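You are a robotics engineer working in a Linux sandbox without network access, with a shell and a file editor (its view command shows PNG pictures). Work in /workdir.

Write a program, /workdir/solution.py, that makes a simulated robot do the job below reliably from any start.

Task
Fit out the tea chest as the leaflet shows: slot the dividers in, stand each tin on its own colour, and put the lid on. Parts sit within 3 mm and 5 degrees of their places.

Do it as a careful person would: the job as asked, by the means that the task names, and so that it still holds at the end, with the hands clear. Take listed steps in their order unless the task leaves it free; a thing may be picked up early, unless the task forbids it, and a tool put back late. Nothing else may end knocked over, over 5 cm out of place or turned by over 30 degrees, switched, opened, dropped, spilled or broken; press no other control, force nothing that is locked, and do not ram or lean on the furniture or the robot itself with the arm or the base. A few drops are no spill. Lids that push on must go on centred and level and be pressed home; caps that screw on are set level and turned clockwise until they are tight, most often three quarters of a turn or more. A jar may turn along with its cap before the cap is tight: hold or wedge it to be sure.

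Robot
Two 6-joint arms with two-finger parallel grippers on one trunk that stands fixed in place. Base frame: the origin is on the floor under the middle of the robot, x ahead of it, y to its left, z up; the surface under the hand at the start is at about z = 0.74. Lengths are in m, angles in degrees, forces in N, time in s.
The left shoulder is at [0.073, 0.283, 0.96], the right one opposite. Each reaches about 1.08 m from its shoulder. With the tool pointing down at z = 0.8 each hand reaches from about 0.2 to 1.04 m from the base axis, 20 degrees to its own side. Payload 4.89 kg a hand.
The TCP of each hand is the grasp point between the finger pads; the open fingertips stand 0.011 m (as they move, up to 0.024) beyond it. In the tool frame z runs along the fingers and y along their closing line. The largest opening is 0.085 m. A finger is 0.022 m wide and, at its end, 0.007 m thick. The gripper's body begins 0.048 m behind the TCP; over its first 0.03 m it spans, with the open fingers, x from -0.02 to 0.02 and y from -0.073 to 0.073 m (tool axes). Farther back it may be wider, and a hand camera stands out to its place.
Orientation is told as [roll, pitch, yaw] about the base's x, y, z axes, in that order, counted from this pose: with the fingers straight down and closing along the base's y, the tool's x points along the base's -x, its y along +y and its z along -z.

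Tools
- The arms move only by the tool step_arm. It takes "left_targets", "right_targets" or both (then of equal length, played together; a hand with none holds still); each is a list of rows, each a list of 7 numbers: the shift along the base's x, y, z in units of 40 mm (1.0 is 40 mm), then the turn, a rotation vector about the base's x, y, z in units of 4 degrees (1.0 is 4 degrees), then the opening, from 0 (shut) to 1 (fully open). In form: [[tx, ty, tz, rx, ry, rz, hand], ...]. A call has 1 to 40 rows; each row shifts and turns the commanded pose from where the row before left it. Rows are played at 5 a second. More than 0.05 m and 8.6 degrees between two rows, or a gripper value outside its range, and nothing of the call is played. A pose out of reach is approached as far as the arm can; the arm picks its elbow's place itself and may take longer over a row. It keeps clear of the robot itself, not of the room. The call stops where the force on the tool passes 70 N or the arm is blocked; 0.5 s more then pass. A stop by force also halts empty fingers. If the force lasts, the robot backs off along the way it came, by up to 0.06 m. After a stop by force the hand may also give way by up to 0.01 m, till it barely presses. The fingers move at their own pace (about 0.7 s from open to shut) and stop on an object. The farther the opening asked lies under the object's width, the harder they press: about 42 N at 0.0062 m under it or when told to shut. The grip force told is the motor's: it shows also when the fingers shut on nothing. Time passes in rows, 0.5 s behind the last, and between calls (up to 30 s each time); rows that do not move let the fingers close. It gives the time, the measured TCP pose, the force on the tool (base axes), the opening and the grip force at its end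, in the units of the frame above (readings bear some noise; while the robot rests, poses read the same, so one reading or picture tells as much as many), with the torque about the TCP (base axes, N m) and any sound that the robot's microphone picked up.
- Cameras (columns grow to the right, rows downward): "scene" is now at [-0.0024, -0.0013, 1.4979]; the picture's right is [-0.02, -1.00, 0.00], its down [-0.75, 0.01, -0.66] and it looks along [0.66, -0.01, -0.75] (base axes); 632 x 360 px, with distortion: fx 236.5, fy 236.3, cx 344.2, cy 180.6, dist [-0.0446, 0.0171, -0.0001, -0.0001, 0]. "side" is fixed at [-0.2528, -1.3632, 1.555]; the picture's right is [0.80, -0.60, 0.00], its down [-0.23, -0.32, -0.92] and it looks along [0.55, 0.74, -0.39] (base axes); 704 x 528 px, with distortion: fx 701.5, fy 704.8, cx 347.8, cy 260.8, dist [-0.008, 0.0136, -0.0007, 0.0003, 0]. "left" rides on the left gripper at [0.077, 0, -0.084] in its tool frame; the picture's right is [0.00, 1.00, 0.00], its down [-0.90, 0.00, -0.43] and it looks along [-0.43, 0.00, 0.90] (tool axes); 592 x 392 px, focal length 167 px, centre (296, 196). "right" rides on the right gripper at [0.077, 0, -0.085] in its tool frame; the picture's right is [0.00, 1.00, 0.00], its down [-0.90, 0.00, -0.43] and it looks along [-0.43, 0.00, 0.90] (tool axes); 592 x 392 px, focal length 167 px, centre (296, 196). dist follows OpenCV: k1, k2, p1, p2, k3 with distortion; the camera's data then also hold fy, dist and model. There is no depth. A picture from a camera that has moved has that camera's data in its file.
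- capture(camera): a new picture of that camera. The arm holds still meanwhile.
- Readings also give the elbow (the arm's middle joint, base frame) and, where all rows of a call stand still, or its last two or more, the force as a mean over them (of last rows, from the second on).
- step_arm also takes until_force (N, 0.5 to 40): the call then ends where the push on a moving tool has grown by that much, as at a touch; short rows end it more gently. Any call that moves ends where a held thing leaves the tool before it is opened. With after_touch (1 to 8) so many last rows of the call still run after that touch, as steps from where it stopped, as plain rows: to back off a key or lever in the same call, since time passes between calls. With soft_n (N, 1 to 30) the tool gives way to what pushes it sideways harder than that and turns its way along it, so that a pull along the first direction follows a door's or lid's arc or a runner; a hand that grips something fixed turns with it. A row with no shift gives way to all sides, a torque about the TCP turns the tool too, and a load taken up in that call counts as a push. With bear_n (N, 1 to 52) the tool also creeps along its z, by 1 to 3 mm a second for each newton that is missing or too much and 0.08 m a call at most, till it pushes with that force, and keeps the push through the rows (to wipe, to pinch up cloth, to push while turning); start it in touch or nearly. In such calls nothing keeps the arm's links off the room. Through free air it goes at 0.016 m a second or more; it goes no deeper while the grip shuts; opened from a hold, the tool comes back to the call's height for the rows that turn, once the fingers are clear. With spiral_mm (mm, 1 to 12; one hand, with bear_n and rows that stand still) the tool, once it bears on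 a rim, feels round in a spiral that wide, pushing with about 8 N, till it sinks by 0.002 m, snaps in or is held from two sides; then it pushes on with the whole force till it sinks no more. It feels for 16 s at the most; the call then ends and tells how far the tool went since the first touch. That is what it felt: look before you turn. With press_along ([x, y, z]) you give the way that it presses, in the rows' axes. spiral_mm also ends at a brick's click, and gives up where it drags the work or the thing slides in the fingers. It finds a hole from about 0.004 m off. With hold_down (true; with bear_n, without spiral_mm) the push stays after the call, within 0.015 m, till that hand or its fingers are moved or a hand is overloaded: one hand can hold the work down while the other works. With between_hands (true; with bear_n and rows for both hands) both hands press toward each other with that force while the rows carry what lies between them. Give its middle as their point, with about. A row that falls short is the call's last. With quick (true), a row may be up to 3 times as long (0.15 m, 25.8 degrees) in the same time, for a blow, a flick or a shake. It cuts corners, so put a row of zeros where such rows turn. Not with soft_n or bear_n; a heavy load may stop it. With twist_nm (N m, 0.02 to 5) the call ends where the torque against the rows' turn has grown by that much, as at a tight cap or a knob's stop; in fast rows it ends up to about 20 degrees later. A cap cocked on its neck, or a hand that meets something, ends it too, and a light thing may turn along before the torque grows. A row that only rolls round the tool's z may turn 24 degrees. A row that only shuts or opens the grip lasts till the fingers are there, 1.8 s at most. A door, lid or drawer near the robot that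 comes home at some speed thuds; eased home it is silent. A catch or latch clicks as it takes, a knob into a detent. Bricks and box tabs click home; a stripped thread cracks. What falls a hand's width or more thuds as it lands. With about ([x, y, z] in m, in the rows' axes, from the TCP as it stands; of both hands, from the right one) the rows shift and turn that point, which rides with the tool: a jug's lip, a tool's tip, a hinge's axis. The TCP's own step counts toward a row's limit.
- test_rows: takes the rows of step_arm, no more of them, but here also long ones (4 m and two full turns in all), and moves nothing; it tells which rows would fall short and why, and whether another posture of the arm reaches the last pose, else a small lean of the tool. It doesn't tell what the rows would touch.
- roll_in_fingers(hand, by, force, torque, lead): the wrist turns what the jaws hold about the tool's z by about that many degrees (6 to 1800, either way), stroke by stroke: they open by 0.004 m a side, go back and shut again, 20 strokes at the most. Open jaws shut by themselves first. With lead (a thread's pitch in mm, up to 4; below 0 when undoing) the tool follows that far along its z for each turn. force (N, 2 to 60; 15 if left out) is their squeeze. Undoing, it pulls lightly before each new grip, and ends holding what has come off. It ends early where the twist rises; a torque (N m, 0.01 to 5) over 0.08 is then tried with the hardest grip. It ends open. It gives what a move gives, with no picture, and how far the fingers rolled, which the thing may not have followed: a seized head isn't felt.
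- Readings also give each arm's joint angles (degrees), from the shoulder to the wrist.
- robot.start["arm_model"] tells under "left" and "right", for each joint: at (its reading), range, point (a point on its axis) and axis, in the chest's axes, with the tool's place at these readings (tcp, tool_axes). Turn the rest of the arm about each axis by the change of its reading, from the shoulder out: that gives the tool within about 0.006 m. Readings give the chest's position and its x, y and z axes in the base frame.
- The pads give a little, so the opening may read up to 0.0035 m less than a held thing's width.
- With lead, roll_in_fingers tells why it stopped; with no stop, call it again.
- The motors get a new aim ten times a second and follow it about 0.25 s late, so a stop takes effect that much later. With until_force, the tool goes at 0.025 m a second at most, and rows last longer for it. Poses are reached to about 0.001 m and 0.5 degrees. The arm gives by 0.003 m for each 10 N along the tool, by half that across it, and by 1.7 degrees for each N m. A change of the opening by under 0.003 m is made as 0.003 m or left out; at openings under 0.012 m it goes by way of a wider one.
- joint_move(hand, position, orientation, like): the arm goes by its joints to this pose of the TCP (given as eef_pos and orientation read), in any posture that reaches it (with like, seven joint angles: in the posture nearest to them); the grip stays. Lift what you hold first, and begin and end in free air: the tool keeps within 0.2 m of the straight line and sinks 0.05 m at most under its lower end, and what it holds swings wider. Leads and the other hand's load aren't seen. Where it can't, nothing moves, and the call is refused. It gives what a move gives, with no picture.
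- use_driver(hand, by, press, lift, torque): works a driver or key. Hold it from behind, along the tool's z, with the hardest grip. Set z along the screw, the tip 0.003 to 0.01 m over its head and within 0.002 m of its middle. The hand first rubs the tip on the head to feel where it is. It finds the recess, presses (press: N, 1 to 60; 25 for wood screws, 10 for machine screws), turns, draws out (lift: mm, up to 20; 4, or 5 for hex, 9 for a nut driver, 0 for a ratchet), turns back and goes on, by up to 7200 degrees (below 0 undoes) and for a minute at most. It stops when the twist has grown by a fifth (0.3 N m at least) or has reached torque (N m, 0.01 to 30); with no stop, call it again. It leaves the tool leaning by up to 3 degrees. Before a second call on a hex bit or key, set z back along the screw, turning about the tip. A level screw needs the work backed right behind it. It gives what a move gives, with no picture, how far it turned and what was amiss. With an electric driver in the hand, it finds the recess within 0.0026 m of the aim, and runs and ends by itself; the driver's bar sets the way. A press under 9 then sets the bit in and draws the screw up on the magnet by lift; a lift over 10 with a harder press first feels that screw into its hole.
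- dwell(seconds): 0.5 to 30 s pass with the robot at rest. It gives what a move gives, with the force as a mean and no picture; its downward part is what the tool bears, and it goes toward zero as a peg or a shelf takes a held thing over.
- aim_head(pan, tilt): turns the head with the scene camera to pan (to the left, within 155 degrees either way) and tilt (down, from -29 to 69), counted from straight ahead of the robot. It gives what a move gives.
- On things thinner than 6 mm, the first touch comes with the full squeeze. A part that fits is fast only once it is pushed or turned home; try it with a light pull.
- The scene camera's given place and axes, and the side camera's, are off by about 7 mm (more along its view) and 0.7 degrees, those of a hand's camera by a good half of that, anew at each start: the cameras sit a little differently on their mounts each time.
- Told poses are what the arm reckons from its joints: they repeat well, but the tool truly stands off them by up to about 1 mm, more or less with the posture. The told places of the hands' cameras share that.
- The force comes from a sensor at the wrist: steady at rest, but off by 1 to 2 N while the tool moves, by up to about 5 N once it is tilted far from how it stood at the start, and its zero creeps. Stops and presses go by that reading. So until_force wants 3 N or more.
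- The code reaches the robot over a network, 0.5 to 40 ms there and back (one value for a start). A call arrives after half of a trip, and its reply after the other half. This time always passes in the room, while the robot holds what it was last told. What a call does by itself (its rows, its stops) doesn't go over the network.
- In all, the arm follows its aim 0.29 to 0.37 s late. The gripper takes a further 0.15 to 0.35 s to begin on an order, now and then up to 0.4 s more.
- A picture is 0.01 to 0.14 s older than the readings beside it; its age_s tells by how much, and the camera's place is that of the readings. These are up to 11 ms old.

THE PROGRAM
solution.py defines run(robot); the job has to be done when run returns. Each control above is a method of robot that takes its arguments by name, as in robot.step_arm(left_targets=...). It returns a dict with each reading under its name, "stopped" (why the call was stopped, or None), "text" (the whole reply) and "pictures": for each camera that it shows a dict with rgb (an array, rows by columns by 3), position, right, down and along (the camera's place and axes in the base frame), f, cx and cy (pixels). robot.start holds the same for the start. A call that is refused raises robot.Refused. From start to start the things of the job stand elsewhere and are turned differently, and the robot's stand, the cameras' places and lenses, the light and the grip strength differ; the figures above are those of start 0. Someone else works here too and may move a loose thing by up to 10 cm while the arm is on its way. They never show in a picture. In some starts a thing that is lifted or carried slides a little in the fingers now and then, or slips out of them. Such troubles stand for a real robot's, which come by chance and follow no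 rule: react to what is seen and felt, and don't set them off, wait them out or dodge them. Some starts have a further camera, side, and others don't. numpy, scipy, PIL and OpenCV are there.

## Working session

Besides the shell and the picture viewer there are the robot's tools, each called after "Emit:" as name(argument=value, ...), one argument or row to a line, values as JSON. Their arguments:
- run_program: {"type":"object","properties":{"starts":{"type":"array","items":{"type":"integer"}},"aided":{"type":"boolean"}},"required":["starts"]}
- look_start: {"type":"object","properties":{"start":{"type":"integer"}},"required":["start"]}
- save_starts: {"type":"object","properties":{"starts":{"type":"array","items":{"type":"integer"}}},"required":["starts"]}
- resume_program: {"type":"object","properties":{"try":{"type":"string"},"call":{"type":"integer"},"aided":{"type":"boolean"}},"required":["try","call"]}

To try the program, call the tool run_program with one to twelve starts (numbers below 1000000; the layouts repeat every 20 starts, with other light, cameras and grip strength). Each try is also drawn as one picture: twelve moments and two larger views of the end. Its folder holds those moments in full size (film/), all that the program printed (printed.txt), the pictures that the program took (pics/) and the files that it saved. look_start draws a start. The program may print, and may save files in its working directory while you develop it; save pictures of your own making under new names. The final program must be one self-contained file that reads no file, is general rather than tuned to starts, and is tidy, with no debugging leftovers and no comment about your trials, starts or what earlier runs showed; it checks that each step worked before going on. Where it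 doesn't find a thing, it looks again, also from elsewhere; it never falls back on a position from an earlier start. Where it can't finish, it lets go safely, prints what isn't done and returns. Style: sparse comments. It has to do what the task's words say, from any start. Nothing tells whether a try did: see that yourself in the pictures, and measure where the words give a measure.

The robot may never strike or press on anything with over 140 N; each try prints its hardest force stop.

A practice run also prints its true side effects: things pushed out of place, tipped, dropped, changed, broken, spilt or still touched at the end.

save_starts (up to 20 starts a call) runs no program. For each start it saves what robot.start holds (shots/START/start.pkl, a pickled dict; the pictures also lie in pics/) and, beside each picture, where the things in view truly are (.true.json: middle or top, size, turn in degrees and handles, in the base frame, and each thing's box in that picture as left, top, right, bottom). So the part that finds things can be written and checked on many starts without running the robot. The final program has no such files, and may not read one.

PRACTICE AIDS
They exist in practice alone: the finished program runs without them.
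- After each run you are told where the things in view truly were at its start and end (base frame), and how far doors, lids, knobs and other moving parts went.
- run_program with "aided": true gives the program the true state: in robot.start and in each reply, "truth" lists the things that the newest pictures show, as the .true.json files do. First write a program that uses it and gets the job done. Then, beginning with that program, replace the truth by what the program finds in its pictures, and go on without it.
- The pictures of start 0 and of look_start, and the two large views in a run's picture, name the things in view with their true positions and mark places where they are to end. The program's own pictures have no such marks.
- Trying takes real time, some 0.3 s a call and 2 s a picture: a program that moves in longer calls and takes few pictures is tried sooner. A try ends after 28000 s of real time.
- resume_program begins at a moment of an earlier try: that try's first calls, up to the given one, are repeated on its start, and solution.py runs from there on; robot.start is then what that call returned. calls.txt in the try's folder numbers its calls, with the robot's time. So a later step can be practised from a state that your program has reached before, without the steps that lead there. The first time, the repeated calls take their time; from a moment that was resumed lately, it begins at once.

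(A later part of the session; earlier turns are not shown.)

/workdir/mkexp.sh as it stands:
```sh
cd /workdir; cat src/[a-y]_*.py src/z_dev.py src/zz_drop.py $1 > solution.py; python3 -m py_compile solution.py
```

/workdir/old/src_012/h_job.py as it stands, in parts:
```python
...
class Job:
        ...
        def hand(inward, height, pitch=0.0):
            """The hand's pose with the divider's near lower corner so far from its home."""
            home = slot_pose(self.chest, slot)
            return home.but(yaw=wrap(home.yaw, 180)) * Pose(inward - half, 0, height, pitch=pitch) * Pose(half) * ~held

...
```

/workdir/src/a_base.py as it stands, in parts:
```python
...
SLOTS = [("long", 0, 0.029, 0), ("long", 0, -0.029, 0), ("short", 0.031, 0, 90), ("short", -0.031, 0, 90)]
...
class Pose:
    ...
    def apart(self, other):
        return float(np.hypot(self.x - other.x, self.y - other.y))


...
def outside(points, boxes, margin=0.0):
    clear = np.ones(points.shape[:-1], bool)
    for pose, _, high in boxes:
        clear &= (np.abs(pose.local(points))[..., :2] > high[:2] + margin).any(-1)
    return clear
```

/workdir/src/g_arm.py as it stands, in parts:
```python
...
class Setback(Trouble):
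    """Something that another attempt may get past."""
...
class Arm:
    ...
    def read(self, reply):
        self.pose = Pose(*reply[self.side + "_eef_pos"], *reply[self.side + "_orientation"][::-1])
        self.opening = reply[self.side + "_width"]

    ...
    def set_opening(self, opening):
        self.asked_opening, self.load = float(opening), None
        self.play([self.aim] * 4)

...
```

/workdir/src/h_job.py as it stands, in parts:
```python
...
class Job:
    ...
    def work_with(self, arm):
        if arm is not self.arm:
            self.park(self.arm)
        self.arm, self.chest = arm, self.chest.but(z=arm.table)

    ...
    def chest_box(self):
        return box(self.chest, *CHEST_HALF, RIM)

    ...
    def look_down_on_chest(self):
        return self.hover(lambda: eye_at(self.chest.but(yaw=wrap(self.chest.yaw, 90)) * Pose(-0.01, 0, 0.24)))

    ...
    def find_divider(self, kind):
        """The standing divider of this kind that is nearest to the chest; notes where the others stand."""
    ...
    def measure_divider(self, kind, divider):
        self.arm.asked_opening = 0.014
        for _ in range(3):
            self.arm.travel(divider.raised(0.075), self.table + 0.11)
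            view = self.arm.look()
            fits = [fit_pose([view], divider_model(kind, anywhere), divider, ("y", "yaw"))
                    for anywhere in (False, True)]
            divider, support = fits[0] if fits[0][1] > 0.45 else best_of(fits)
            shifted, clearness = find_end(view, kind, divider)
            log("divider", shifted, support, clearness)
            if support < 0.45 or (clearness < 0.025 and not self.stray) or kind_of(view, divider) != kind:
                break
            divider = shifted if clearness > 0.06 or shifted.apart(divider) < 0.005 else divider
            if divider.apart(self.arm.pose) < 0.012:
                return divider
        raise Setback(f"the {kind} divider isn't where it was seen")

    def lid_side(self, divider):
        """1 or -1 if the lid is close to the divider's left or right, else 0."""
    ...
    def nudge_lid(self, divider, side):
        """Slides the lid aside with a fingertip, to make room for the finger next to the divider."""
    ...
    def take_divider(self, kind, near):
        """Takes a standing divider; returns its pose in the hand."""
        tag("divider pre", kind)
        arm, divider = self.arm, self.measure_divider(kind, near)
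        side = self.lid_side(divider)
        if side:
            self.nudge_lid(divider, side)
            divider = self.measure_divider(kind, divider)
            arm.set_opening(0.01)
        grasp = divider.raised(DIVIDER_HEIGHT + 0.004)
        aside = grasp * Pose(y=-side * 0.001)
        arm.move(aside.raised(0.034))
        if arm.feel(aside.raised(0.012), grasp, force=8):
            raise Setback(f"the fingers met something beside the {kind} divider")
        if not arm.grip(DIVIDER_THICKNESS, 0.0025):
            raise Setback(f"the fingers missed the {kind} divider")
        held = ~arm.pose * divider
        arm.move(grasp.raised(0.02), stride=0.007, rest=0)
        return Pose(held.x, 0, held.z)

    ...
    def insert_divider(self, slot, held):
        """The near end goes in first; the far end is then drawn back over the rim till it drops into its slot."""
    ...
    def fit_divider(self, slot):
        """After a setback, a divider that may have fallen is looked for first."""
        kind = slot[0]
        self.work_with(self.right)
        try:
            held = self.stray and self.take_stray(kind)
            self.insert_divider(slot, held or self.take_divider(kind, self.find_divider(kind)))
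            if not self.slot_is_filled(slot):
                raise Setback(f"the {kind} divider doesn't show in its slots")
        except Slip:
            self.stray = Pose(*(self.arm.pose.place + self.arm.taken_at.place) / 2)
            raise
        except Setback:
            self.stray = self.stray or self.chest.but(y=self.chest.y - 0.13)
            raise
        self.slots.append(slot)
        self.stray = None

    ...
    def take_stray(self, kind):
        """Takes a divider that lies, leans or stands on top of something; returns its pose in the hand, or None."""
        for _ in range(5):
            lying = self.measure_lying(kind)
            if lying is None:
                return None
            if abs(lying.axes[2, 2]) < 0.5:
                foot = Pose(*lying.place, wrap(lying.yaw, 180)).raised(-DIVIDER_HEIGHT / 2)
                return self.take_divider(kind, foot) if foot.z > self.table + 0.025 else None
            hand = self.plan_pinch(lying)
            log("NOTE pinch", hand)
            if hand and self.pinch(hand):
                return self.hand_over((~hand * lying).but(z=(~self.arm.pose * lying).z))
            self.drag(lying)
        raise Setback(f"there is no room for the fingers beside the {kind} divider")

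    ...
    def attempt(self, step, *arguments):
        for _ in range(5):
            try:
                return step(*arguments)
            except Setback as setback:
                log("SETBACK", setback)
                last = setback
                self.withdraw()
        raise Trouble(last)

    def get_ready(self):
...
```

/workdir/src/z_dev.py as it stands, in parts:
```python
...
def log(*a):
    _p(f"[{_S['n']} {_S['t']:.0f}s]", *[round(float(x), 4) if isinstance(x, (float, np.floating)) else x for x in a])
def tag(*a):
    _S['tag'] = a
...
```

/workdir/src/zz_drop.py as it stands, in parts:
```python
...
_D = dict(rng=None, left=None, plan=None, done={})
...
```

Emit:
run_program(
  starts=[100,101,102,103,104,105,106,107,108,109],
  aided=false,
)

```text
start 100: the program ran to its end; ended at 991 s after 473 calls; force stops 0; side effects: none; picture: runs/030_start100/film.png
truly, at the start (base frame, m): tea chest middle [0.613, -0.015, 0.761], turned -172.0 degrees; long divider middle [0.672, -0.173, 0.76], turned 0.0 degrees; short divider middle [0.673, -0.229, 0.76], turned 0.0 degrees; long divider middle [0.673, -0.201, 0.76], turned 0.0 degrees; short divider middle [0.673, -0.257, 0.76], turned 0.0 degrees; rooibos tin middle [0.675, 0.246, 0.772], turned -106.0 degrees; ginger tin middle [0.587, 0.337, 0.772], turned -108.0 degrees; camomile tin middle [0.751, 0.278, 0.772], turned -57.0 degrees; mint tin middle [0.606, 0.182, 0.772], turned -74.0 degrees; sencha tin middle [0.761, 0.201, 0.772], turned -108.0 degrees; assam tin middle [0.664, 0.346, 0.772], turned -57.0 degrees; berry tin middle [0.508, 0.182, 0.768], turned -42.0 degrees; rose tin middle [0.742, 0.356, 0.772], turned -74.0 degrees; oolong tin middle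 [0.575, 0.258, 0.772], turned -16.0 degrees; glazed lid middle [0.674, -0.378, 0.776], turned -90.0 degrees; cream tray middle [0.674, 0.269, 0.747], turned -83.0 degrees
truly, at the end (base frame, m): tea chest middle [0.565, 0.006, 0.761], turned -175.0 degrees; long divider middle [0.568, -0.023, 0.764], turned 5.0 degrees; short divider middle [0.534, 0.004, 0.764], turned -86.0 degrees; long divider middle [0.563, 0.035, 0.764], turned 5.0 degrees; short divider middle [0.596, 0.009, 0.764], turned -86.0 degrees; rooibos tin middle [0.631, -0.048, 0.776], turned -176.0 degrees; ginger tin middle [0.57, -0.053, 0.776], turned -175.0 degrees; camomile tin middle [0.509, -0.057, 0.776], turned -175.0 degrees; mint tin middle [0.628, 0.01, 0.776], turned -176.0 degrees; sencha tin middle [0.565, 0.005, 0.776], turned -176.0 degrees; assam tin middle [0.505, 0.001, 0.776], turned -175.0 degrees; berry tin middle [0.622, 0.068, 0.776], turned -176.0 degrees; rose tin middle [0.56, 0.063, 0.776], turned -176.0 degrees; oolong tin middle [0.499, 0.058, 0.776], turned -175.0 degrees; glazed lid middle [0.565, 0.006, 0.806], turned -175.0 degrees; black tray middle [0.673, -0.318, 0.747], turned -90.0 degrees

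start 101: the program ran to its end; ended at 691 s after 351 calls; force stops 0; side effects: none; picture: runs/030_start101/film.png
truly, at the start (base frame, m): tea chest middle [0.65, 0.082, 0.761], turned -90.0 degrees; long divider middle [0.693, -0.101, 0.76], turned -11.0 degrees; short divider middle [0.683, -0.156, 0.76], turned -11.0 degrees; long divider middle [0.688, -0.129, 0.76], turned -11.0 degrees; short divider middle [0.677, -0.184, 0.76], turned -11.0 degrees; rooibos tin middle [0.627, 0.276, 0.772], turned -104.0 degrees; ginger tin middle [0.565, 0.439, 0.772], turned -121.0 degrees; camomile tin middle [0.712, 0.346, 0.772], turned -70.0 degrees; mint tin middle [0.549, 0.284, 0.772], turned -87.0 degrees; sencha tin middle [0.705, 0.268, 0.772], turned -121.0 degrees; assam tin middle [0.643, 0.431, 0.772], turned -70.0 degrees; berry tin middle [0.557, 0.362, 0.772], turned -104.0 degrees; rose tin middle [0.72, 0.424, 0.772], turned -87.0 degrees; oolong tin middle [0.635, 0.354, 0.772], turned -121.0 degrees; glazed lid middle [0.655, -0.303, 0.776], turned -101.0 degrees; black tray middle [0.666, -0.244, 0.747], turned -101.0 degrees
truly, at the end (base frame, m): tea chest middle [0.651, 0.082, 0.761], turned -90.0 degrees; long divider middle [0.68, 0.082, 0.764], turned 90.0 degrees; short divider middle [0.651, 0.052, 0.764], turned 0.0 degrees; long divider middle [0.622, 0.082, 0.764], turned 90.0 degrees; short divider middle [0.651, 0.113, 0.764], turned 0.0 degrees; rooibos tin middle [0.71, 0.144, 0.776], turned -90.0 degrees; ginger tin middle [0.709, 0.083, 0.776], turned -91.0 degrees; camomile tin middle [0.709, 0.02, 0.776], turned -90.0 degrees; mint tin middle [0.651, 0.144, 0.776], turned -89.0 degrees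; sencha tin middle [0.65, 0.083, 0.776], turned -91.0 degrees; assam tin middle [0.65, 0.021, 0.776], turned -91.0 degrees; berry tin middle [0.594, 0.145, 0.776], turned -90.0 degrees; rose tin middle [0.593, 0.082, 0.776], turned -90.0 degrees; oolong tin middle [0.592, 0.021, 0.776], turned -90.0 degrees; glazed lid middle [0.651, 0.083, 0.806], turned -90.0 degrees; cream tray middle [0.635, 0.354, 0.747], turned -96.0 degrees

start 102: the program ran to its end; ended at 722 s after 369 calls; force stops 0; side effects: none; picture: runs/030_start102/film.png
truly, at the start (base frame, m): tea chest middle [0.643, 0.003, 0.761], turned 172.0 degrees; long divider middle [0.679, -0.172, 0.76], turned -4.0 degrees; short divider middle [0.675, -0.228, 0.76], turned -4.0 degrees; long divider middle [0.677, -0.2, 0.76], turned -4.0 degrees; short divider middle [0.673, -0.256, 0.76], turned -4.0 degrees; rooibos tin middle [0.696, 0.206, 0.772], turned -106.0 degrees; ginger tin middle [0.641, 0.372, 0.772], turned -123.0 degrees; camomile tin middle [0.784, 0.272, 0.772], turned -72.0 degrees; mint tin middle [0.619, 0.217, 0.772], turned -89.0 degrees; sencha tin middle [0.794, 0.186, 0.772], turned -88.0 degrees; assam tin middle [0.718, 0.36, 0.772], turned -72.0 degrees; berry tin middle [0.55, 0.264, 0.768], turned 169.0 degrees; rose tin middle [0.796, 0.349, 0.772], turned -89.0 degrees; oolong tin middle [0.682, 0.281, 0.772], turned 157.0 degrees; glazed lid middle [0.665, -0.377, 0.776], turned -94.0 degrees; cream tray middle [0.707, 0.283, 0.747], turned -98.0 degrees
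truly, at the end (base frame, m): tea chest middle [0.643, 0.003, 0.761], turned 172.0 degrees; long divider middle [0.64, -0.026, 0.764], turned -8.0 degrees; short divider middle [0.612, 0.007, 0.764], turned 82.0 degrees; long divider middle [0.647, 0.032, 0.764], turned -8.0 degrees; short divider middle [0.674, -0.001, 0.764], turned 82.0 degrees; rooibos tin middle [0.697, -0.063, 0.776], turned 172.0 degrees; ginger tin middle [0.636, -0.055, 0.776], turned 172.0 degrees; camomile tin middle [0.574, -0.047, 0.776], turned 172.0 degrees; mint tin middle [0.705, -0.005, 0.776], turned 172.0 degrees; sencha tin middle [0.643, 0.002, 0.776], turned 172.0 degrees; assam tin middle [0.581, 0.011, 0.776], turned 172.0 degrees; berry tin middle [0.713, 0.052, 0.776], turned 172.0 degrees; rose tin middle [0.651, 0.06, 0.776], turned 173.0 degrees; oolong tin middle [0.589, 0.067, 0.776], turned 172.0 degrees; glazed lid middle [0.644, 0.003, 0.806], turned -8.0 degrees; black tray middle [0.669, -0.317, 0.747], turned -94.0 degrees

start 103: the program ran to its end; ended at 745 s after 390 calls; force stops 0; side effects: none; picture: runs/030_start103/film.png
truly, at the start (base frame, m): tea chest middle [0.633, -0.01, 0.761], turned -91.0 degrees; long divider middle [0.624, -0.173, 0.76], turned -5.0 degrees; short divider middle [0.619, -0.229, 0.76], turned -5.0 degrees; long divider middle [0.621, -0.201, 0.76], turned -5.0 degrees; short divider middle [0.616, -0.257, 0.76], turned -5.0 degrees; rooibos tin middle [0.659, 0.177, 0.772], turned -96.0 degrees; ginger tin middle [0.576, 0.331, 0.772], turned -113.0 degrees; camomile tin middle [0.735, 0.257, 0.772], turned -62.0 degrees; mint tin middle [0.565, 0.24, 0.772], turned 108.0 degrees;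 sencha tin middle [0.727, 0.164, 0.772], turned 17.0 degrees; assam tin middle [0.654, 0.333, 0.772], turned -62.0 degrees; berry tin middle [0.509, 0.143, 0.768], turned 55.0 degrees; rose tin middle [0.732, 0.335, 0.772], turned -79.0 degrees; oolong tin middle [0.657, 0.255, 0.772], turned -113.0 degrees; glazed lid middle [0.606, -0.377, 0.776], turned -95.0 degrees; black tray middle [0.611, -0.318, 0.747], turned -95.0 degrees
truly, at the end (base frame, m): tea chest middle [0.633, -0.01, 0.761], turned -91.0 degrees; long divider middle [0.662, -0.011, 0.764], turned 89.0 degrees; short divider middle [0.633, -0.041, 0.764], turned -1.0 degrees; long divider middle [0.604, -0.009, 0.764], turned 89.0 degrees; short divider middle [0.634, 0.021, 0.764], turned -1.0 degrees; rooibos tin middle [0.692, 0.05, 0.776], turned -92.0 degrees; ginger tin middle [0.691, -0.012, 0.776], turned -91.0 degrees; camomile tin middle [0.689, -0.073, 0.776], turned -91.0 degrees; mint tin middle [0.635, 0.052, 0.776], turned -91.0 degrees; sencha tin middle [0.632, -0.011, 0.776], turned -92.0 degrees; assam tin middle [0.631, -0.071, 0.776], turned -92.0 degrees; berry tin middle [0.577, 0.053, 0.776], turned -91.0 degrees; rose tin middle [0.575, -0.008, 0.776], turned -91.0 degrees; oolong tin middle [0.574, -0.072, 0.776], turned -91.0 degrees; glazed lid middle [0.634, -0.009, 0.806], turned -91.0 degrees; black tray middle [0.611, -0.318, 0.747], turned -95.0 degrees

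start 104: the program ran to its end; ended at 780 s after 383 calls; force stops 0; side effects: none; picture: runs/030_start104/film.png
truly, at the start (base frame, m): tea chest middle [0.541, -0.001, 0.761], turned 87.0 degrees; long divider middle [0.538, -0.176, 0.76], turned 8.0 degrees; short divider middle [0.546, -0.231, 0.76], turned 8.0 degrees; long divider middle [0.542, -0.204, 0.76], turned 8.0 degrees; short divider middle [0.549, -0.259, 0.76], turned 8.0 degrees; rooibos tin middle [0.662, 0.176, 0.772], turned -116.0 degrees; ginger tin middle [0.597, 0.347, 0.772], turned -118.0 degrees; camomile tin middle [0.766, 0.267, 0.772], turned -94.0 degrees; mint tin middle [0.59, 0.192, 0.772], turned -84.0 degrees; sencha tin middle [0.746, 0.184, 0.772], turned -118.0 degrees; assam tin middle [0.675, 0.344, 0.772], turned -67.0 degrees; berry tin middle [0.508, 0.253, 0.768], turned 1.0 degrees; rose tin middle [0.753, 0.34, 0.772], turned -84.0 degrees; oolong tin middle [0.671, 0.266, 0.772], turned -118.0 degrees; glazed lid middle [0.566, -0.379, 0.776], turned -82.0 degrees; black tray middle [0.558, -0.319, 0.747], turned -82.0 degrees
truly, at the end (base frame, m): tea chest middle [0.602, -0.015, 0.761], turned 88.0 degrees; long divider middle [0.573, -0.013, 0.764], turned 88.0 degrees; short divider middle [0.604, 0.017, 0.764], turned -2.0 degrees; long divider middle [0.631, -0.015, 0.764], turned 88.0 degrees; short divider middle [0.601, -0.045, 0.764], turned -2.0 degrees; rooibos tin middle [0.542, -0.074, 0.776], turned 88.0 degrees; ginger tin middle [0.543, -0.012, 0.776], turned 88.0 degrees; camomile tin middle [0.547, 0.051, 0.776], turned 88.0 degrees; mint tin middle [0.601, -0.077, 0.776], turned 87.0 degrees; sencha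 tin middle [0.601, -0.014, 0.776], turned 88.0 degrees; assam tin middle [0.605, 0.048, 0.776], turned 87.0 degrees; berry tin middle [0.659, -0.079, 0.776], turned 87.0 degrees; rose tin middle [0.661, -0.017, 0.776], turned 87.0 degrees; oolong tin middle [0.663, 0.044, 0.776], turned 88.0 degrees; glazed lid middle [0.603, -0.015, 0.806], turned -92.0 degrees; black tray middle [0.558, -0.319, 0.747], turned -82.0 degrees

start 105: the program ran to its end; ended at 979 s after 490 calls; force stops 0; side effects: none; picture: runs/030_start105/film.png
truly, at the start (base frame, m): tea chest middle [0.621, 0.028, 0.761], turned -77.0 degrees; long divider middle [0.69, -0.177, 0.76], turned -6.0 degrees; short divider middle [0.685, -0.233, 0.76], turned -6.0 degrees; long divider middle [0.688, -0.205, 0.76], turned -6.0 degrees; short divider middle [0.682, -0.261, 0.76], turned -6.0 degrees; rooibos tin middle [0.509, 0.238, 0.768], turned -103.0 degrees; ginger tin middle [0.579, 0.387, 0.772], turned -115.0 degrees; camomile tin middle [0.735, 0.309, 0.772], turned -64.0 degrees; mint tin middle [0.623, 0.23, 0.772], turned -119.0 degrees; sencha tin middle [0.734, 0.231, 0.772], turned -115.0 degrees; assam tin middle [0.657, 0.387, 0.772], turned -64.0 degrees; berry tin middle [0.579, 0.309, 0.772], turned -98.0 degrees; rose tin middle [0.735, 0.387, 0.772], turned -81.0 degrees; oolong tin middle [0.657, 0.309, 0.772], turned -115.0 degrees; glazed lid middle [0.67, -0.381, 0.776], turned -96.0 degrees; cream tray middle [0.657, 0.309, 0.747], turned -90.0 degrees
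truly, at the end (base frame, m): tea chest middle [0.621, 0.027, 0.761], turned -77.0 degrees; long divider middle [0.649, 0.034, 0.764], turned -76.0 degrees; short divider middle [0.628, -0.003, 0.764], turned 14.0 degrees; long divider middle [0.593, 0.02, 0.764], turned -76.0 degrees; short divider middle [0.613, 0.057, 0.764], turned 13.0 degrees; rooibos tin middle [0.664, 0.102, 0.776], turned -76.0 degrees; ginger tin middle [0.678, 0.04, 0.776], turned -77.0 degrees; camomile tin middle [0.692, -0.019, 0.776], turned -77.0 degrees; mint tin middle [0.606, 0.088, 0.776], turned -77.0 degrees; sencha tin middle [0.621, 0.027, 0.776], turned -77.0 degrees; assam tin middle [0.635, -0.033, 0.776], turned -77.0 degrees; berry tin middle [0.55, 0.075, 0.776], turned -76.0 degrees; rose tin middle [0.565, 0.014, 0.776], turned -77.0 degrees; oolong tin middle [0.579, -0.046, 0.776], turned -75.0 degrees; glazed lid middle [0.621, 0.028, 0.806], turned -76.0 degrees; cream tray middle [0.657, 0.309, 0.747], turned -90.0 degrees

start 106: the program ran to its end; ended at 701 s after 360 calls; force stops 0; side effects: none; picture: runs/030_start106/film.png
truly, at the start (base frame, m): tea chest middle [0.636, -0.001, 0.761], turned -84.0 degrees; long divider middle [0.661, -0.172, 0.76], turned 2.0 degrees; short divider middle [0.662, -0.228, 0.76], turned 2.0 degrees; long divider middle [0.662, -0.2, 0.76], turned 2.0 degrees; short divider middle [0.663, -0.256, 0.76], turned 2.0 degrees; rooibos tin middle [0.618, 0.224, 0.772], turned -91.0 degrees; ginger tin middle [0.52, 0.368, 0.772], turned -108.0 degrees; camomile tin middle [0.685, 0.311, 0.772], turned -57.0 degrees; mint tin middle [0.54, 0.214, 0.772], turned -74.0 degrees; sencha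 tin middle [0.688, 0.211, 0.772], turned -42.0 degrees; assam tin middle [0.598, 0.378, 0.772], turned -57.0 degrees; berry tin middle [0.53, 0.291, 0.772], turned -91.0 degrees; rose tin middle [0.675, 0.388, 0.772], turned -74.0 degrees; oolong tin middle [0.608, 0.301, 0.772], turned -108.0 degrees; glazed lid middle [0.667, -0.377, 0.776], turned -88.0 degrees; black tray middle [0.665, -0.317, 0.747], turned -88.0 degrees
truly, at the end (base frame, m): tea chest middle [0.636, -0.001, 0.761], turned -84.0 degrees; long divider middle [0.665, 0.002, 0.764], turned -84.0 degrees; short divider middle [0.64, -0.032, 0.764], turned 6.0 degrees; long divider middle [0.608, -0.004, 0.764], turned -84.0 degrees; short divider middle [0.634, 0.03, 0.764], turned 6.0 degrees; rooibos tin middle [0.688, 0.067, 0.776], turned -84.0 degrees; ginger tin middle [0.693, 0.005, 0.776], turned -84.0 degrees; camomile tin middle [0.701, -0.056, 0.776], turned -84.0 degrees; mint tin middle [0.63, 0.061, 0.776], turned -84.0 degrees; sencha tin middle [0.637, -0.001, 0.776], turned -85.0 degrees; assam tin middle [0.643, -0.062, 0.776], turned -84.0 degrees; berry tin middle [0.572, 0.055, 0.776], turned -83.0 degrees; rose tin middle [0.578, -0.006, 0.776], turned -83.0 degrees; oolong tin middle [0.586, -0.068, 0.776], turned -83.0 degrees; glazed lid middle [0.637, -0.001, 0.806], turned -84.0 degrees; cream tray middle [0.608, 0.301, 0.747], turned -83.0 degrees

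start 107: the program ran to its end; ended at 700 s after 356 calls; force stops 0; side effects: none; picture: runs/030_start107/film.png
truly, at the start (base frame, m): tea chest middle [0.685, 0.091, 0.761], turned -89.0 degrees; long divider middle [0.715, -0.072, 0.76], turned -2.0 degrees; short divider middle [0.714, -0.128, 0.76], turned -2.0 degrees; long divider middle [0.714, -0.1, 0.76], turned -2.0 degrees; short divider middle [0.713, -0.156, 0.76], turned -2.0 degrees; rooibos tin middle [0.732, 0.281, 0.772], turned -94.0 degrees; ginger tin middle [0.643, 0.43, 0.772], turned -111.0 degrees; camomile tin middle [0.804, 0.364, 0.772], turned -60.0 degrees; mint tin middle [0.655, 0.275, 0.772], turned -77.0 degrees; sencha tin middle [0.81, 0.287, 0.772], turned -111.0 degrees; assam tin middle [0.721, 0.436, 0.772], turned -60.0 degrees; berry tin middle [0.649, 0.353, 0.772], turned -94.0 degrees; rose tin middle [0.799, 0.442, 0.772], turned -77.0 degrees; oolong tin middle [0.727, 0.358, 0.772], turned -111.0 degrees; glazed lid middle [0.709, -0.277, 0.776], turned -92.0 degrees; black tray middle [0.711, -0.217, 0.747], turned -92.0 degrees
truly, at the end (base frame, m): tea chest middle [0.685, 0.092, 0.761], turned -89.0 degrees; long divider middle [0.714, 0.092, 0.764], turned -89.0 degrees; short divider middle [0.686, 0.061, 0.764], turned 1.0 degrees; long divider middle [0.656, 0.091, 0.764], turned -89.0 degrees; short divider middle [0.684, 0.122, 0.764], turned 1.0 degrees; rooibos tin middle [0.742, 0.154, 0.776], turned -89.0 degrees; ginger tin middle [0.743, 0.093, 0.776], turned -89.0 degrees; camomile tin middle [0.745, 0.029, 0.776], turned -89.0 degrees; mint tin middle [0.685, 0.152, 0.776], turned -88.0 degrees; sencha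 tin middle [0.685, 0.093, 0.776], turned -89.0 degrees; assam tin middle [0.687, 0.029, 0.776], turned -90.0 degrees; berry tin middle [0.626, 0.152, 0.776], turned -89.0 degrees; rose tin middle [0.628, 0.09, 0.776], turned -90.0 degrees; oolong tin middle [0.628, 0.028, 0.776], turned -89.0 degrees; glazed lid middle [0.686, 0.091, 0.806], turned -89.0 degrees; cream tray middle [0.727, 0.358, 0.747], turned -86.0 degrees

start 108: the program ran to its end; ended at 779 s after 388 calls; force stops 0; side effects: none; picture: runs/030_start108/film.png
truly, at the start (base frame, m): tea chest middle [0.645, 0.034, 0.761], turned -96.0 degrees; long divider middle [0.574, -0.126, 0.76], turned 0.0 degrees; short divider middle [0.574, -0.182, 0.76], turned 0.0 degrees; long divider middle [0.574, -0.154, 0.76], turned 0.0 degrees; short divider middle [0.574, -0.21, 0.76], turned 0.0 degrees; rooibos tin middle [0.679, 0.226, 0.772], turned -72.0 degrees; ginger tin middle [0.575, 0.386, 0.772], turned -104.0 degrees; camomile tin middle [0.743, 0.339, 0.772], turned -53.0 degrees; mint tin middle [0.604, 0.233, 0.772], turned -70.0 degrees; sencha tin middle [0.757, 0.262, 0.772], turned -104.0 degrees; assam tin middle [0.651, 0.401, 0.772], turned -53.0 degrees; berry tin middle [0.568, 0.31, 0.772], turned 30.0 degrees; rose tin middle [0.728, 0.415, 0.772], turned -70.0 degrees; oolong tin middle [0.666, 0.324, 0.772], turned -104.0 degrees; glazed lid middle [0.575, -0.331, 0.776], turned -90.0 degrees; cream tray middle [0.666, 0.324, 0.747], turned -79.0 degrees
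truly, at the end (base frame, m): tea chest middle [0.645, 0.034, 0.761], turned -96.0 degrees; long divider middle [0.674, 0.031, 0.764], turned 84.0 degrees; short divider middle [0.642, 0.003, 0.764], turned -6.0 degrees; long divider middle [0.617, 0.037, 0.764], turned 84.0 degrees; short divider middle [0.649, 0.064, 0.764], turned -6.0 degrees; rooibos tin middle [0.71, 0.089, 0.776], turned -96.0 degrees; ginger tin middle [0.703, 0.027, 0.776], turned -96.0 degrees; camomile tin middle [0.695, -0.033, 0.776], turned -96.0 degrees; mint tin middle [0.653, 0.095, 0.776], turned -96.0 degrees; sencha tin middle [0.646, 0.034, 0.776], turned -96.0 degrees; assam tin middle [0.639, -0.027, 0.776], turned -96.0 degrees; berry tin middle [0.596, 0.102, 0.776], turned -97.0 degrees; rose tin middle [0.587, 0.041, 0.776], turned -95.0 degrees; oolong tin middle [0.581, -0.021, 0.776], turned -96.0 degrees; glazed lid middle [0.646, 0.033, 0.806], turned -96.0 degrees; black tray middle [0.574, -0.271, 0.747], turned -90.0 degrees

start 109: the program ran to its end; ended at 705 s after 357 calls; force stops 0; side effects: none; picture: runs/030_start109/film.png
truly, at the start (base frame, m): tea chest middle [0.655, 0.007, 0.761], turned -96.0 degrees; long divider middle [0.634, -0.168, 0.76], turned 0.0 degrees; short divider middle [0.633, -0.224, 0.76], turned 0.0 degrees; long divider middle [0.634, -0.196, 0.76], turned 0.0 degrees; short divider middle [0.633, -0.252, 0.76], turned 0.0 degrees; rooibos tin middle [0.688, 0.206, 0.772], turned -94.0 degrees; ginger tin middle [0.599, 0.356, 0.772], turned -111.0 degrees; camomile tin middle [0.778, 0.287, 0.772], turned -121.0 degrees; mint tin middle [0.59, 0.187, 0.772], turned -44.0 degrees; sencha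 tin middle [0.766, 0.212, 0.772], turned -111.0 degrees; assam tin middle [0.677, 0.362, 0.772], turned -60.0 degrees; berry tin middle [0.604, 0.278, 0.772], turned -94.0 degrees; rose tin middle [0.754, 0.367, 0.772], turned -77.0 degrees; oolong tin middle [0.682, 0.284, 0.772], turned -111.0 degrees; glazed lid middle [0.632, -0.373, 0.776], turned -90.0 degrees; cream tray middle [0.682, 0.284, 0.747], turned -86.0 degrees
truly, at the end (base frame, m): tea chest middle [0.655, 0.007, 0.761], turned -96.0 degrees; long divider middle [0.683, 0.004, 0.764], turned 84.0 degrees; short divider middle [0.651, -0.024, 0.764], turned -6.0 degrees; long divider middle [0.626, 0.01, 0.764], turned 84.0 degrees; short divider middle [0.658, 0.038, 0.764], turned -6.0 degrees; rooibos tin middle [0.72, 0.063, 0.776], turned -96.0 degrees; ginger tin middle [0.712, 0.0, 0.776], turned -97.0 degrees; camomile tin middle [0.706, -0.061, 0.776], turned -96.0 degrees; mint tin middle [0.662, 0.07, 0.776], turned -96.0 degrees; sencha tin middle [0.656, 0.007, 0.776], turned -97.0 degrees; assam tin middle [0.648, -0.054, 0.776], turned -96.0 degrees; berry tin middle [0.604, 0.073, 0.776], turned -97.0 degrees; rose tin middle [0.598, 0.013, 0.776], turned -96.0 degrees; oolong tin middle [0.59, -0.048, 0.776], turned -97.0 degrees; glazed lid middle [0.655, 0.007, 0.806], turned -96.0 degrees; black tray middle [0.633, -0.313, 0.747], turned -90.0 degrees
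```

```bash
cd /workdir && ls runs/030_start100 runs/030_start100/film | head -40; ls runs/030_start100/pics | wc -l; head -c 1500 runs/030_start100/calls.txt; echo; cat runs/030_*/printed.txt; grep -c . runs/030_*/calls.txt; grep -i "left the tool\|thud\|slip" runs/030_*/calls.txt | cut -c1-220
```

```text
runs/030_start100:
calls.txt
film
film.png
pics
printed.txt
solution.py

runs/030_start100/film:
00_0s.png
01_44s.png
02_72s.png
03_118s.png
04_182s.png
05_227s.png
06_321s.png
07_404s.png
08_558s.png
09_769s.png
10_856s.png
11_991s.png
214
1 1.6 s step_arm
2 4.6 s step_arm
3 11.3 s step_arm
4 11.3 s capture
5 15.2 s step_arm
6 16.5 s step_arm
7 16.6 s capture
8 20.7 s step_arm
9 20.7 s capture
10 24.6 s step_arm
11 24.6 s capture
12 28.7 s step_arm
13 28.7 s capture
14 30.9 s step_arm
15 32.6 s step_arm
16 32.6 s capture
17 36.5 s step_arm
18 36.5 s capture
19 40.5 s step_arm
20 40.6 s capture
21 44.5 s step_arm
22 44.5 s capture
23 48.7 s step_arm
24 50.0 s step_arm
25 50.0 s capture
26 54.6 s step_arm
27 54.6 s capture
28 57.0 s step_arm
29 60.7 s step_arm
30 60.7 s capture
31 64.5 s step_arm
32 64.6 s capture
33 68.5 s step_arm
34 68.6 s capture
35 72.5 s step_arm
36 73.8 s step_arm
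37 73.8 s capture
38 77.9 s step_arm
39 78.0 s capture
40 82.0 s step_arm
41 83.3 s step_arm
42 84.7 s step_arm
43 84.7 s capture
44 98.5 s step_arm
45 99.8 s step_arm
46 99.8 s capture
47 101.3 s step_arm
48 104.0 s step_arm
49 105.9 s step_arm
50 107.2 s step_arm
51 110.7 s step_arm
52 110.8 s capture
53 113.1 s step_arm
54 114.3 s step_arm
55 116.2 s step_arm
56 117.9 s step_arm
57 119.2 s step_arm
58 123.0 s step_arm
59 124.3 s step_arm
60 125.6 s step_arm
61 125.6 s capture
62 129.2 s step_arm
63 129.2 s capture
64 131.2 s step_arm
65 131.2 s capture
66 134.7 s step_arm
67 134.8 s capture
68 151.5 s step_arm
69 151.5 s capture
70 163.0 s step_arm
71 163.0 s capture
72 164.4 s step_arm
73 165.8 s step_arm
74 167.1 s step_arm
75 169.8 s step_arm
76 171.5 s step_arm
77 172.8 s step_arm
78 176.6 s step_arm
79 176.6 s capture
80 
runs/030_start100/calls.txt:473
runs/030_start101/calls.txt:351
runs/030_start102/calls.txt:369
runs/030_start103/calls.txt:390
runs/030_start104/calls.txt:383
runs/030_start105/calls.txt:490
runs/030_start106/calls.txt:360
runs/030_start107/calls.txt:356
runs/030_start108/calls.txt:388
runs/030_start109/calls.txt:357
```

View /workdir/runs/030_start100/film.png

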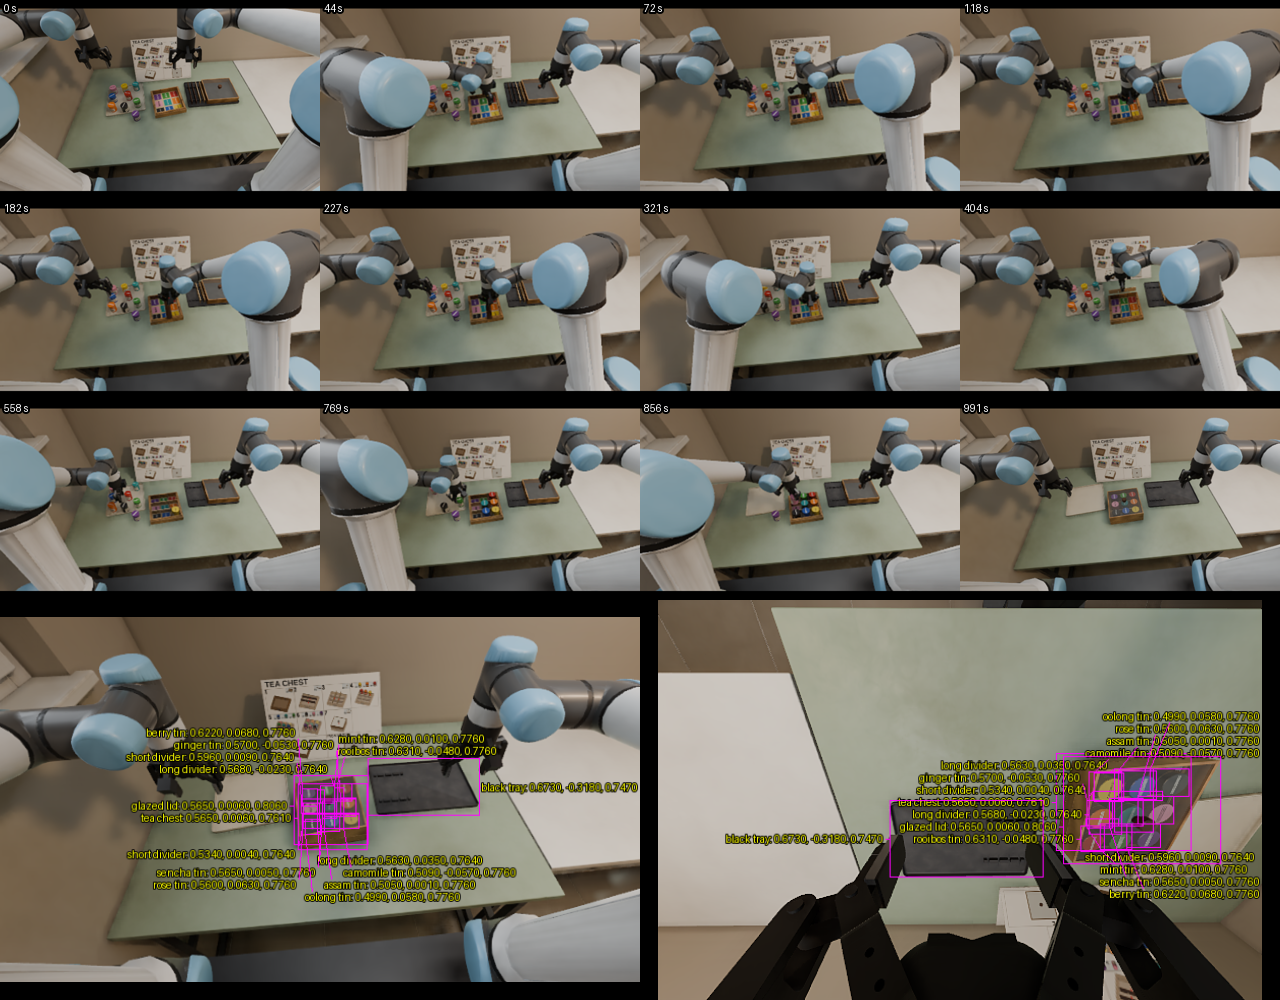

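```bash
cd /workdir && ls runs/030_start100/pics | grep png | head -70 | tr '\n' ' '; cat mont.py; cat runs/030_start100/pics/$(ls runs/030_start100/pics | grep json | sed -n 8p)
```

```text
000_left.png 000_right.png 000_scene.png 000_side.png 005_left.png 009_left.png 011_left.png 014_left.png 016_left.png 020_left.png 023_left.png 025_left.png 028_left.png 032_left.png 034_left.png 038_right.png 041_right.png 043_right.png 047_right.png 050_right.png 055_right.png 059_right.png 067_right.png 078_right.png 080_right.png 083_right.png 085_right.png 088_right.png 091_right.png 100_right.png 105_right.png 111_right.png 118_right.png 124_right.png 128_right.png 141_right.png 144_right.png 148_right.png 150_right.png 170_left.png 174_left.png 181_left.png 184_right.png 187_right.png 194_right.png 199_right.png 206_right.png 209_right.png 213_right.png 221_right.png 227_right.png 236_right.png 238_right.png 240_right.png 247_right.png 254_right.png 260_right.png 267_right.png 272_left.png 275_left.png 278_left.png 280_left.png 287_left.png 295_left.png 299_left.png 302_left.png 308_left.png 318_left.png 322_left.png 326_left.png import sys,cv2,numpy as np
# mont.py out cols scale rot files...
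out,cols,sc,rot=sys.argv[1],int(sys.argv[2]),float(sys.argv[3]),int(sys.argv[4])
ims=[]
for f in sys.argv[5:]:
    im=cv2.imread(f)
    if rot: im=im[::-1,::-1].copy()
    im=cv2.resize(im,None,fx=sc,fy=sc,interpolation=cv2.INTER_CUBIC if sc>1 else cv2.INTER_AREA)
    cv2.putText(im,f.split('/')[-1][:-4],(5,20),0,.6,(0,255,255),1)
    ims.append(im)
H=max(i.shape[0] for i in ims);W=max(i.shape[1] for i in ims)
ims=[cv2.copyMakeBorder(i,0,H-i.shape[0],0,W-i.shape[1],0) for i in ims]
while len(ims)%cols: ims.append(np.zeros_like(ims[0]))
cv2.imwrite(out,np.vstack([np.hstack(ims[i:i+cols]) for i in range(0,len(ims),cols)]))
{"position": [0.544, 0.0621, 0.9211], "right": [0.9388, 0.3445, -0.0033], "down": [0.3122, -0.8464, 0.4316], "along": [0.1459, -0.4062, -0.9021], "f": 166.9, "cx": 296.0, "cy": 196.0, "age_s": 0.021}
```

```bash
cd /workdir && P=runs/030_start100/pics && python3 mont.py v/m.png 4 0.62 0 $P/{005_left,009_left,011_left,020_left,055_right,059_right,067_right,078_right,083_right,100_right,105_right,111_right,118_right,124_right,128_right,141_right,148_right,170_left,174_left,181_left}.png
```

```text
(no output)
```

View /workdir/v/m.png

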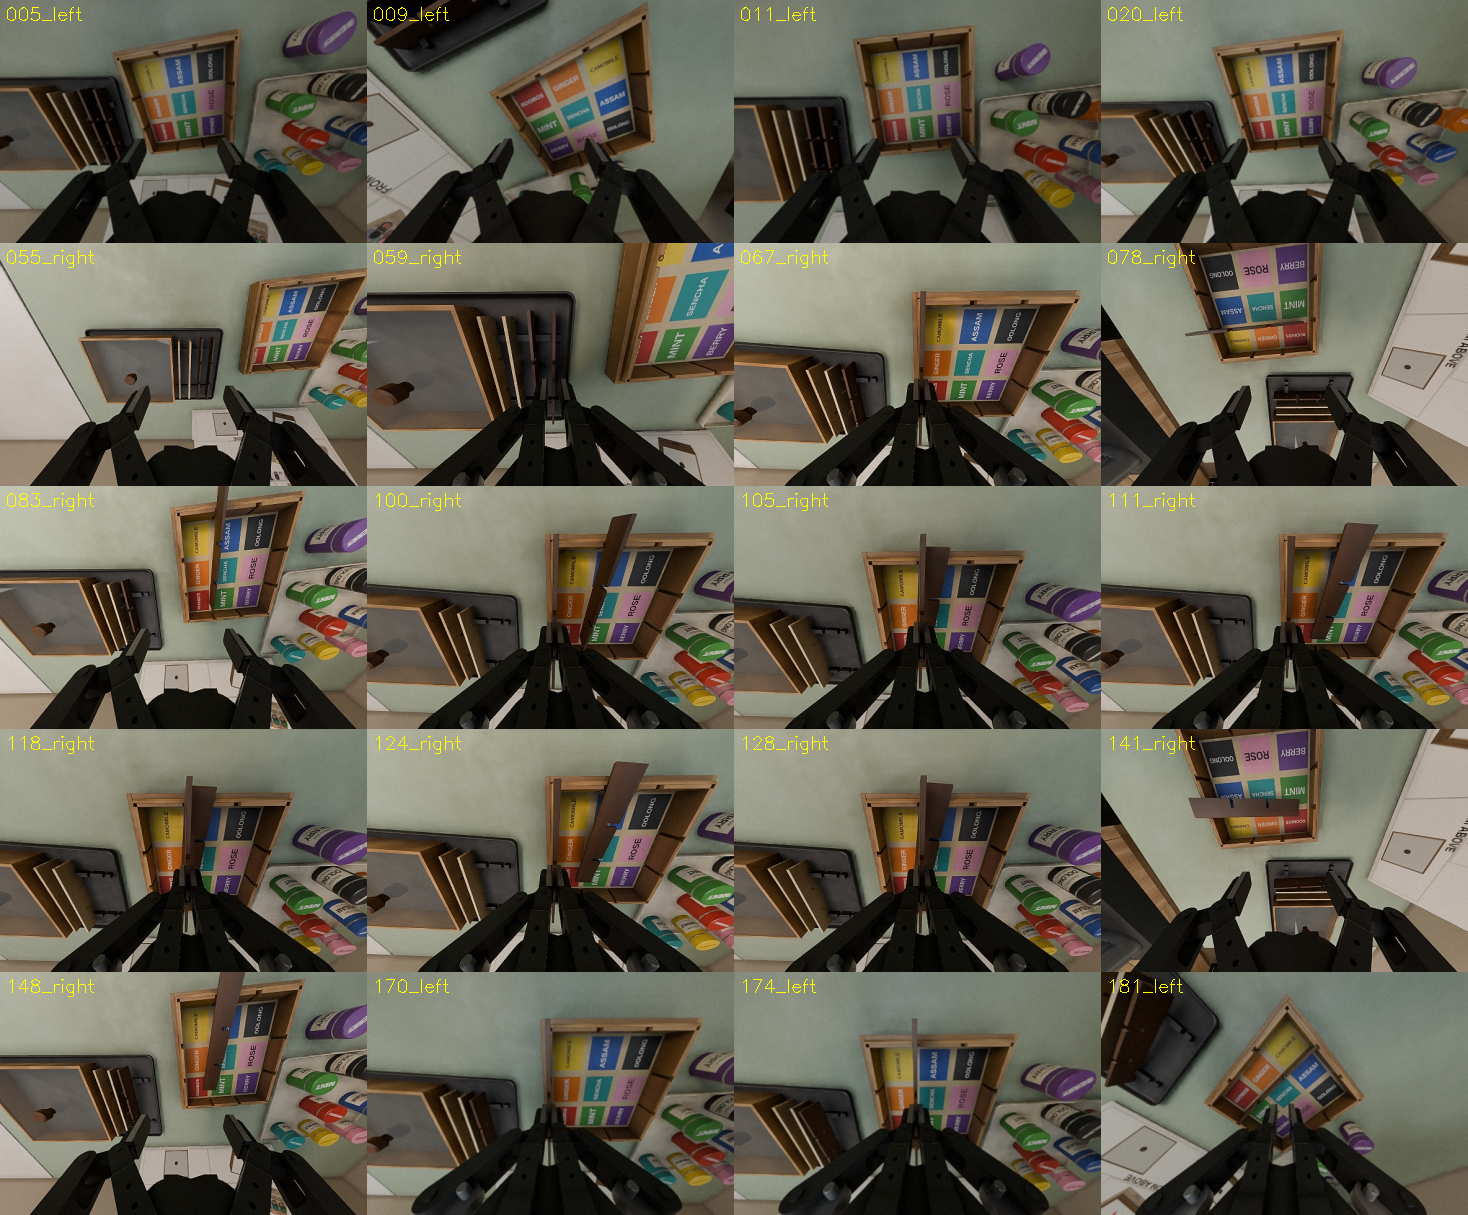

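```bash
cd /workdir && python3 - <<'E'
p='src/h_job.py'; s=open(p).read()
def rep(a,b):
    global s
    assert s.count(a)==1,(a,s.count(a))
    s=s.replace(a,b)
rep('''            if divider.apart(self.arm.pose) < 0.012:
                return divider
        raise Setback(f"the {kind} divider isn't where it was seen")
''','''            if divider.apart(self.arm.pose) < 0.012:
                return divider
        return None
''')
rep('''        """Takes a standing divider; returns its pose in the hand."""
        tag("divider pre", kind)
        arm, divider = self.arm, self.measure_divider(kind, near)
        side = self.lid_side(divider)
        if side:
            self.nudge_lid(divider, side)
            divider = self.measure_divider(kind, divider)
            arm.set_opening(0.01)
''','''        """Takes the divider that stands near a pose; returns its pose in the hand, or None if it isn't there."""
        tag("divider pre", kind)
        arm, divider = self.arm, self.measure_divider(kind, near)
        side = divider and self.lid_side(divider)
        if side:
            self.nudge_lid(divider, side)
            divider = self.measure_divider(kind, divider)
            arm.set_opening(0.01)
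        if divider is None:
            return None
''')
rep('''            held = self.stray and self.take_stray(kind)
            self.insert_divider(slot, held or self.take_divider(kind, self.find_divider(kind)))
''','''            held = (self.stray and self.take_stray(kind)) or self.take_divider(kind, self.find_divider(kind))
            if held is None:
                raise Setback(f"the {kind} divider isn't where it was seen")
            self.insert_divider(slot, held)
''')
rep('''                return self.take_divider(kind, foot) if foot.z > self.table + 0.025 else None
''','''                on_tray = foot.z < self.table + 0.025 and outside(foot.place, [self.chest_box()])
                return None if on_tray else self.take_divider(kind, foot)
''')
rep('''                log("SETBACK", setback)
''','''                log("SETBACK", setback)
                print(f"Setback: {setback}.")
''')
open(p,'w').write(s)
E
cat > exp_div2.py <<'E'
SEED = 3
_D['early'] = (22, 75)
_D['plan'] = lambda key: True
def _exp(self):
    self.get_ready()
    for slot in SLOTS:
        self.attempt(self.fit_divider, slot)
        log('NOTE fitted', slot)
    self.work_with(self.right); tag('x'); self.look_down_on_chest()
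Job.run = _exp
print = lambda *a: None
E
sed -i 's/ if _D\[.rng.\].random() < 0.8 else _D\[.rng.\].uniform(10, 22)//' src/zz_drop.py; grep -n "early" src/zz_drop.py; sh mkexp.sh exp_div2.py
```

```text
10:        _D['left'] = _D['rng'].uniform(*_D.get('early',(3, 10)))
```

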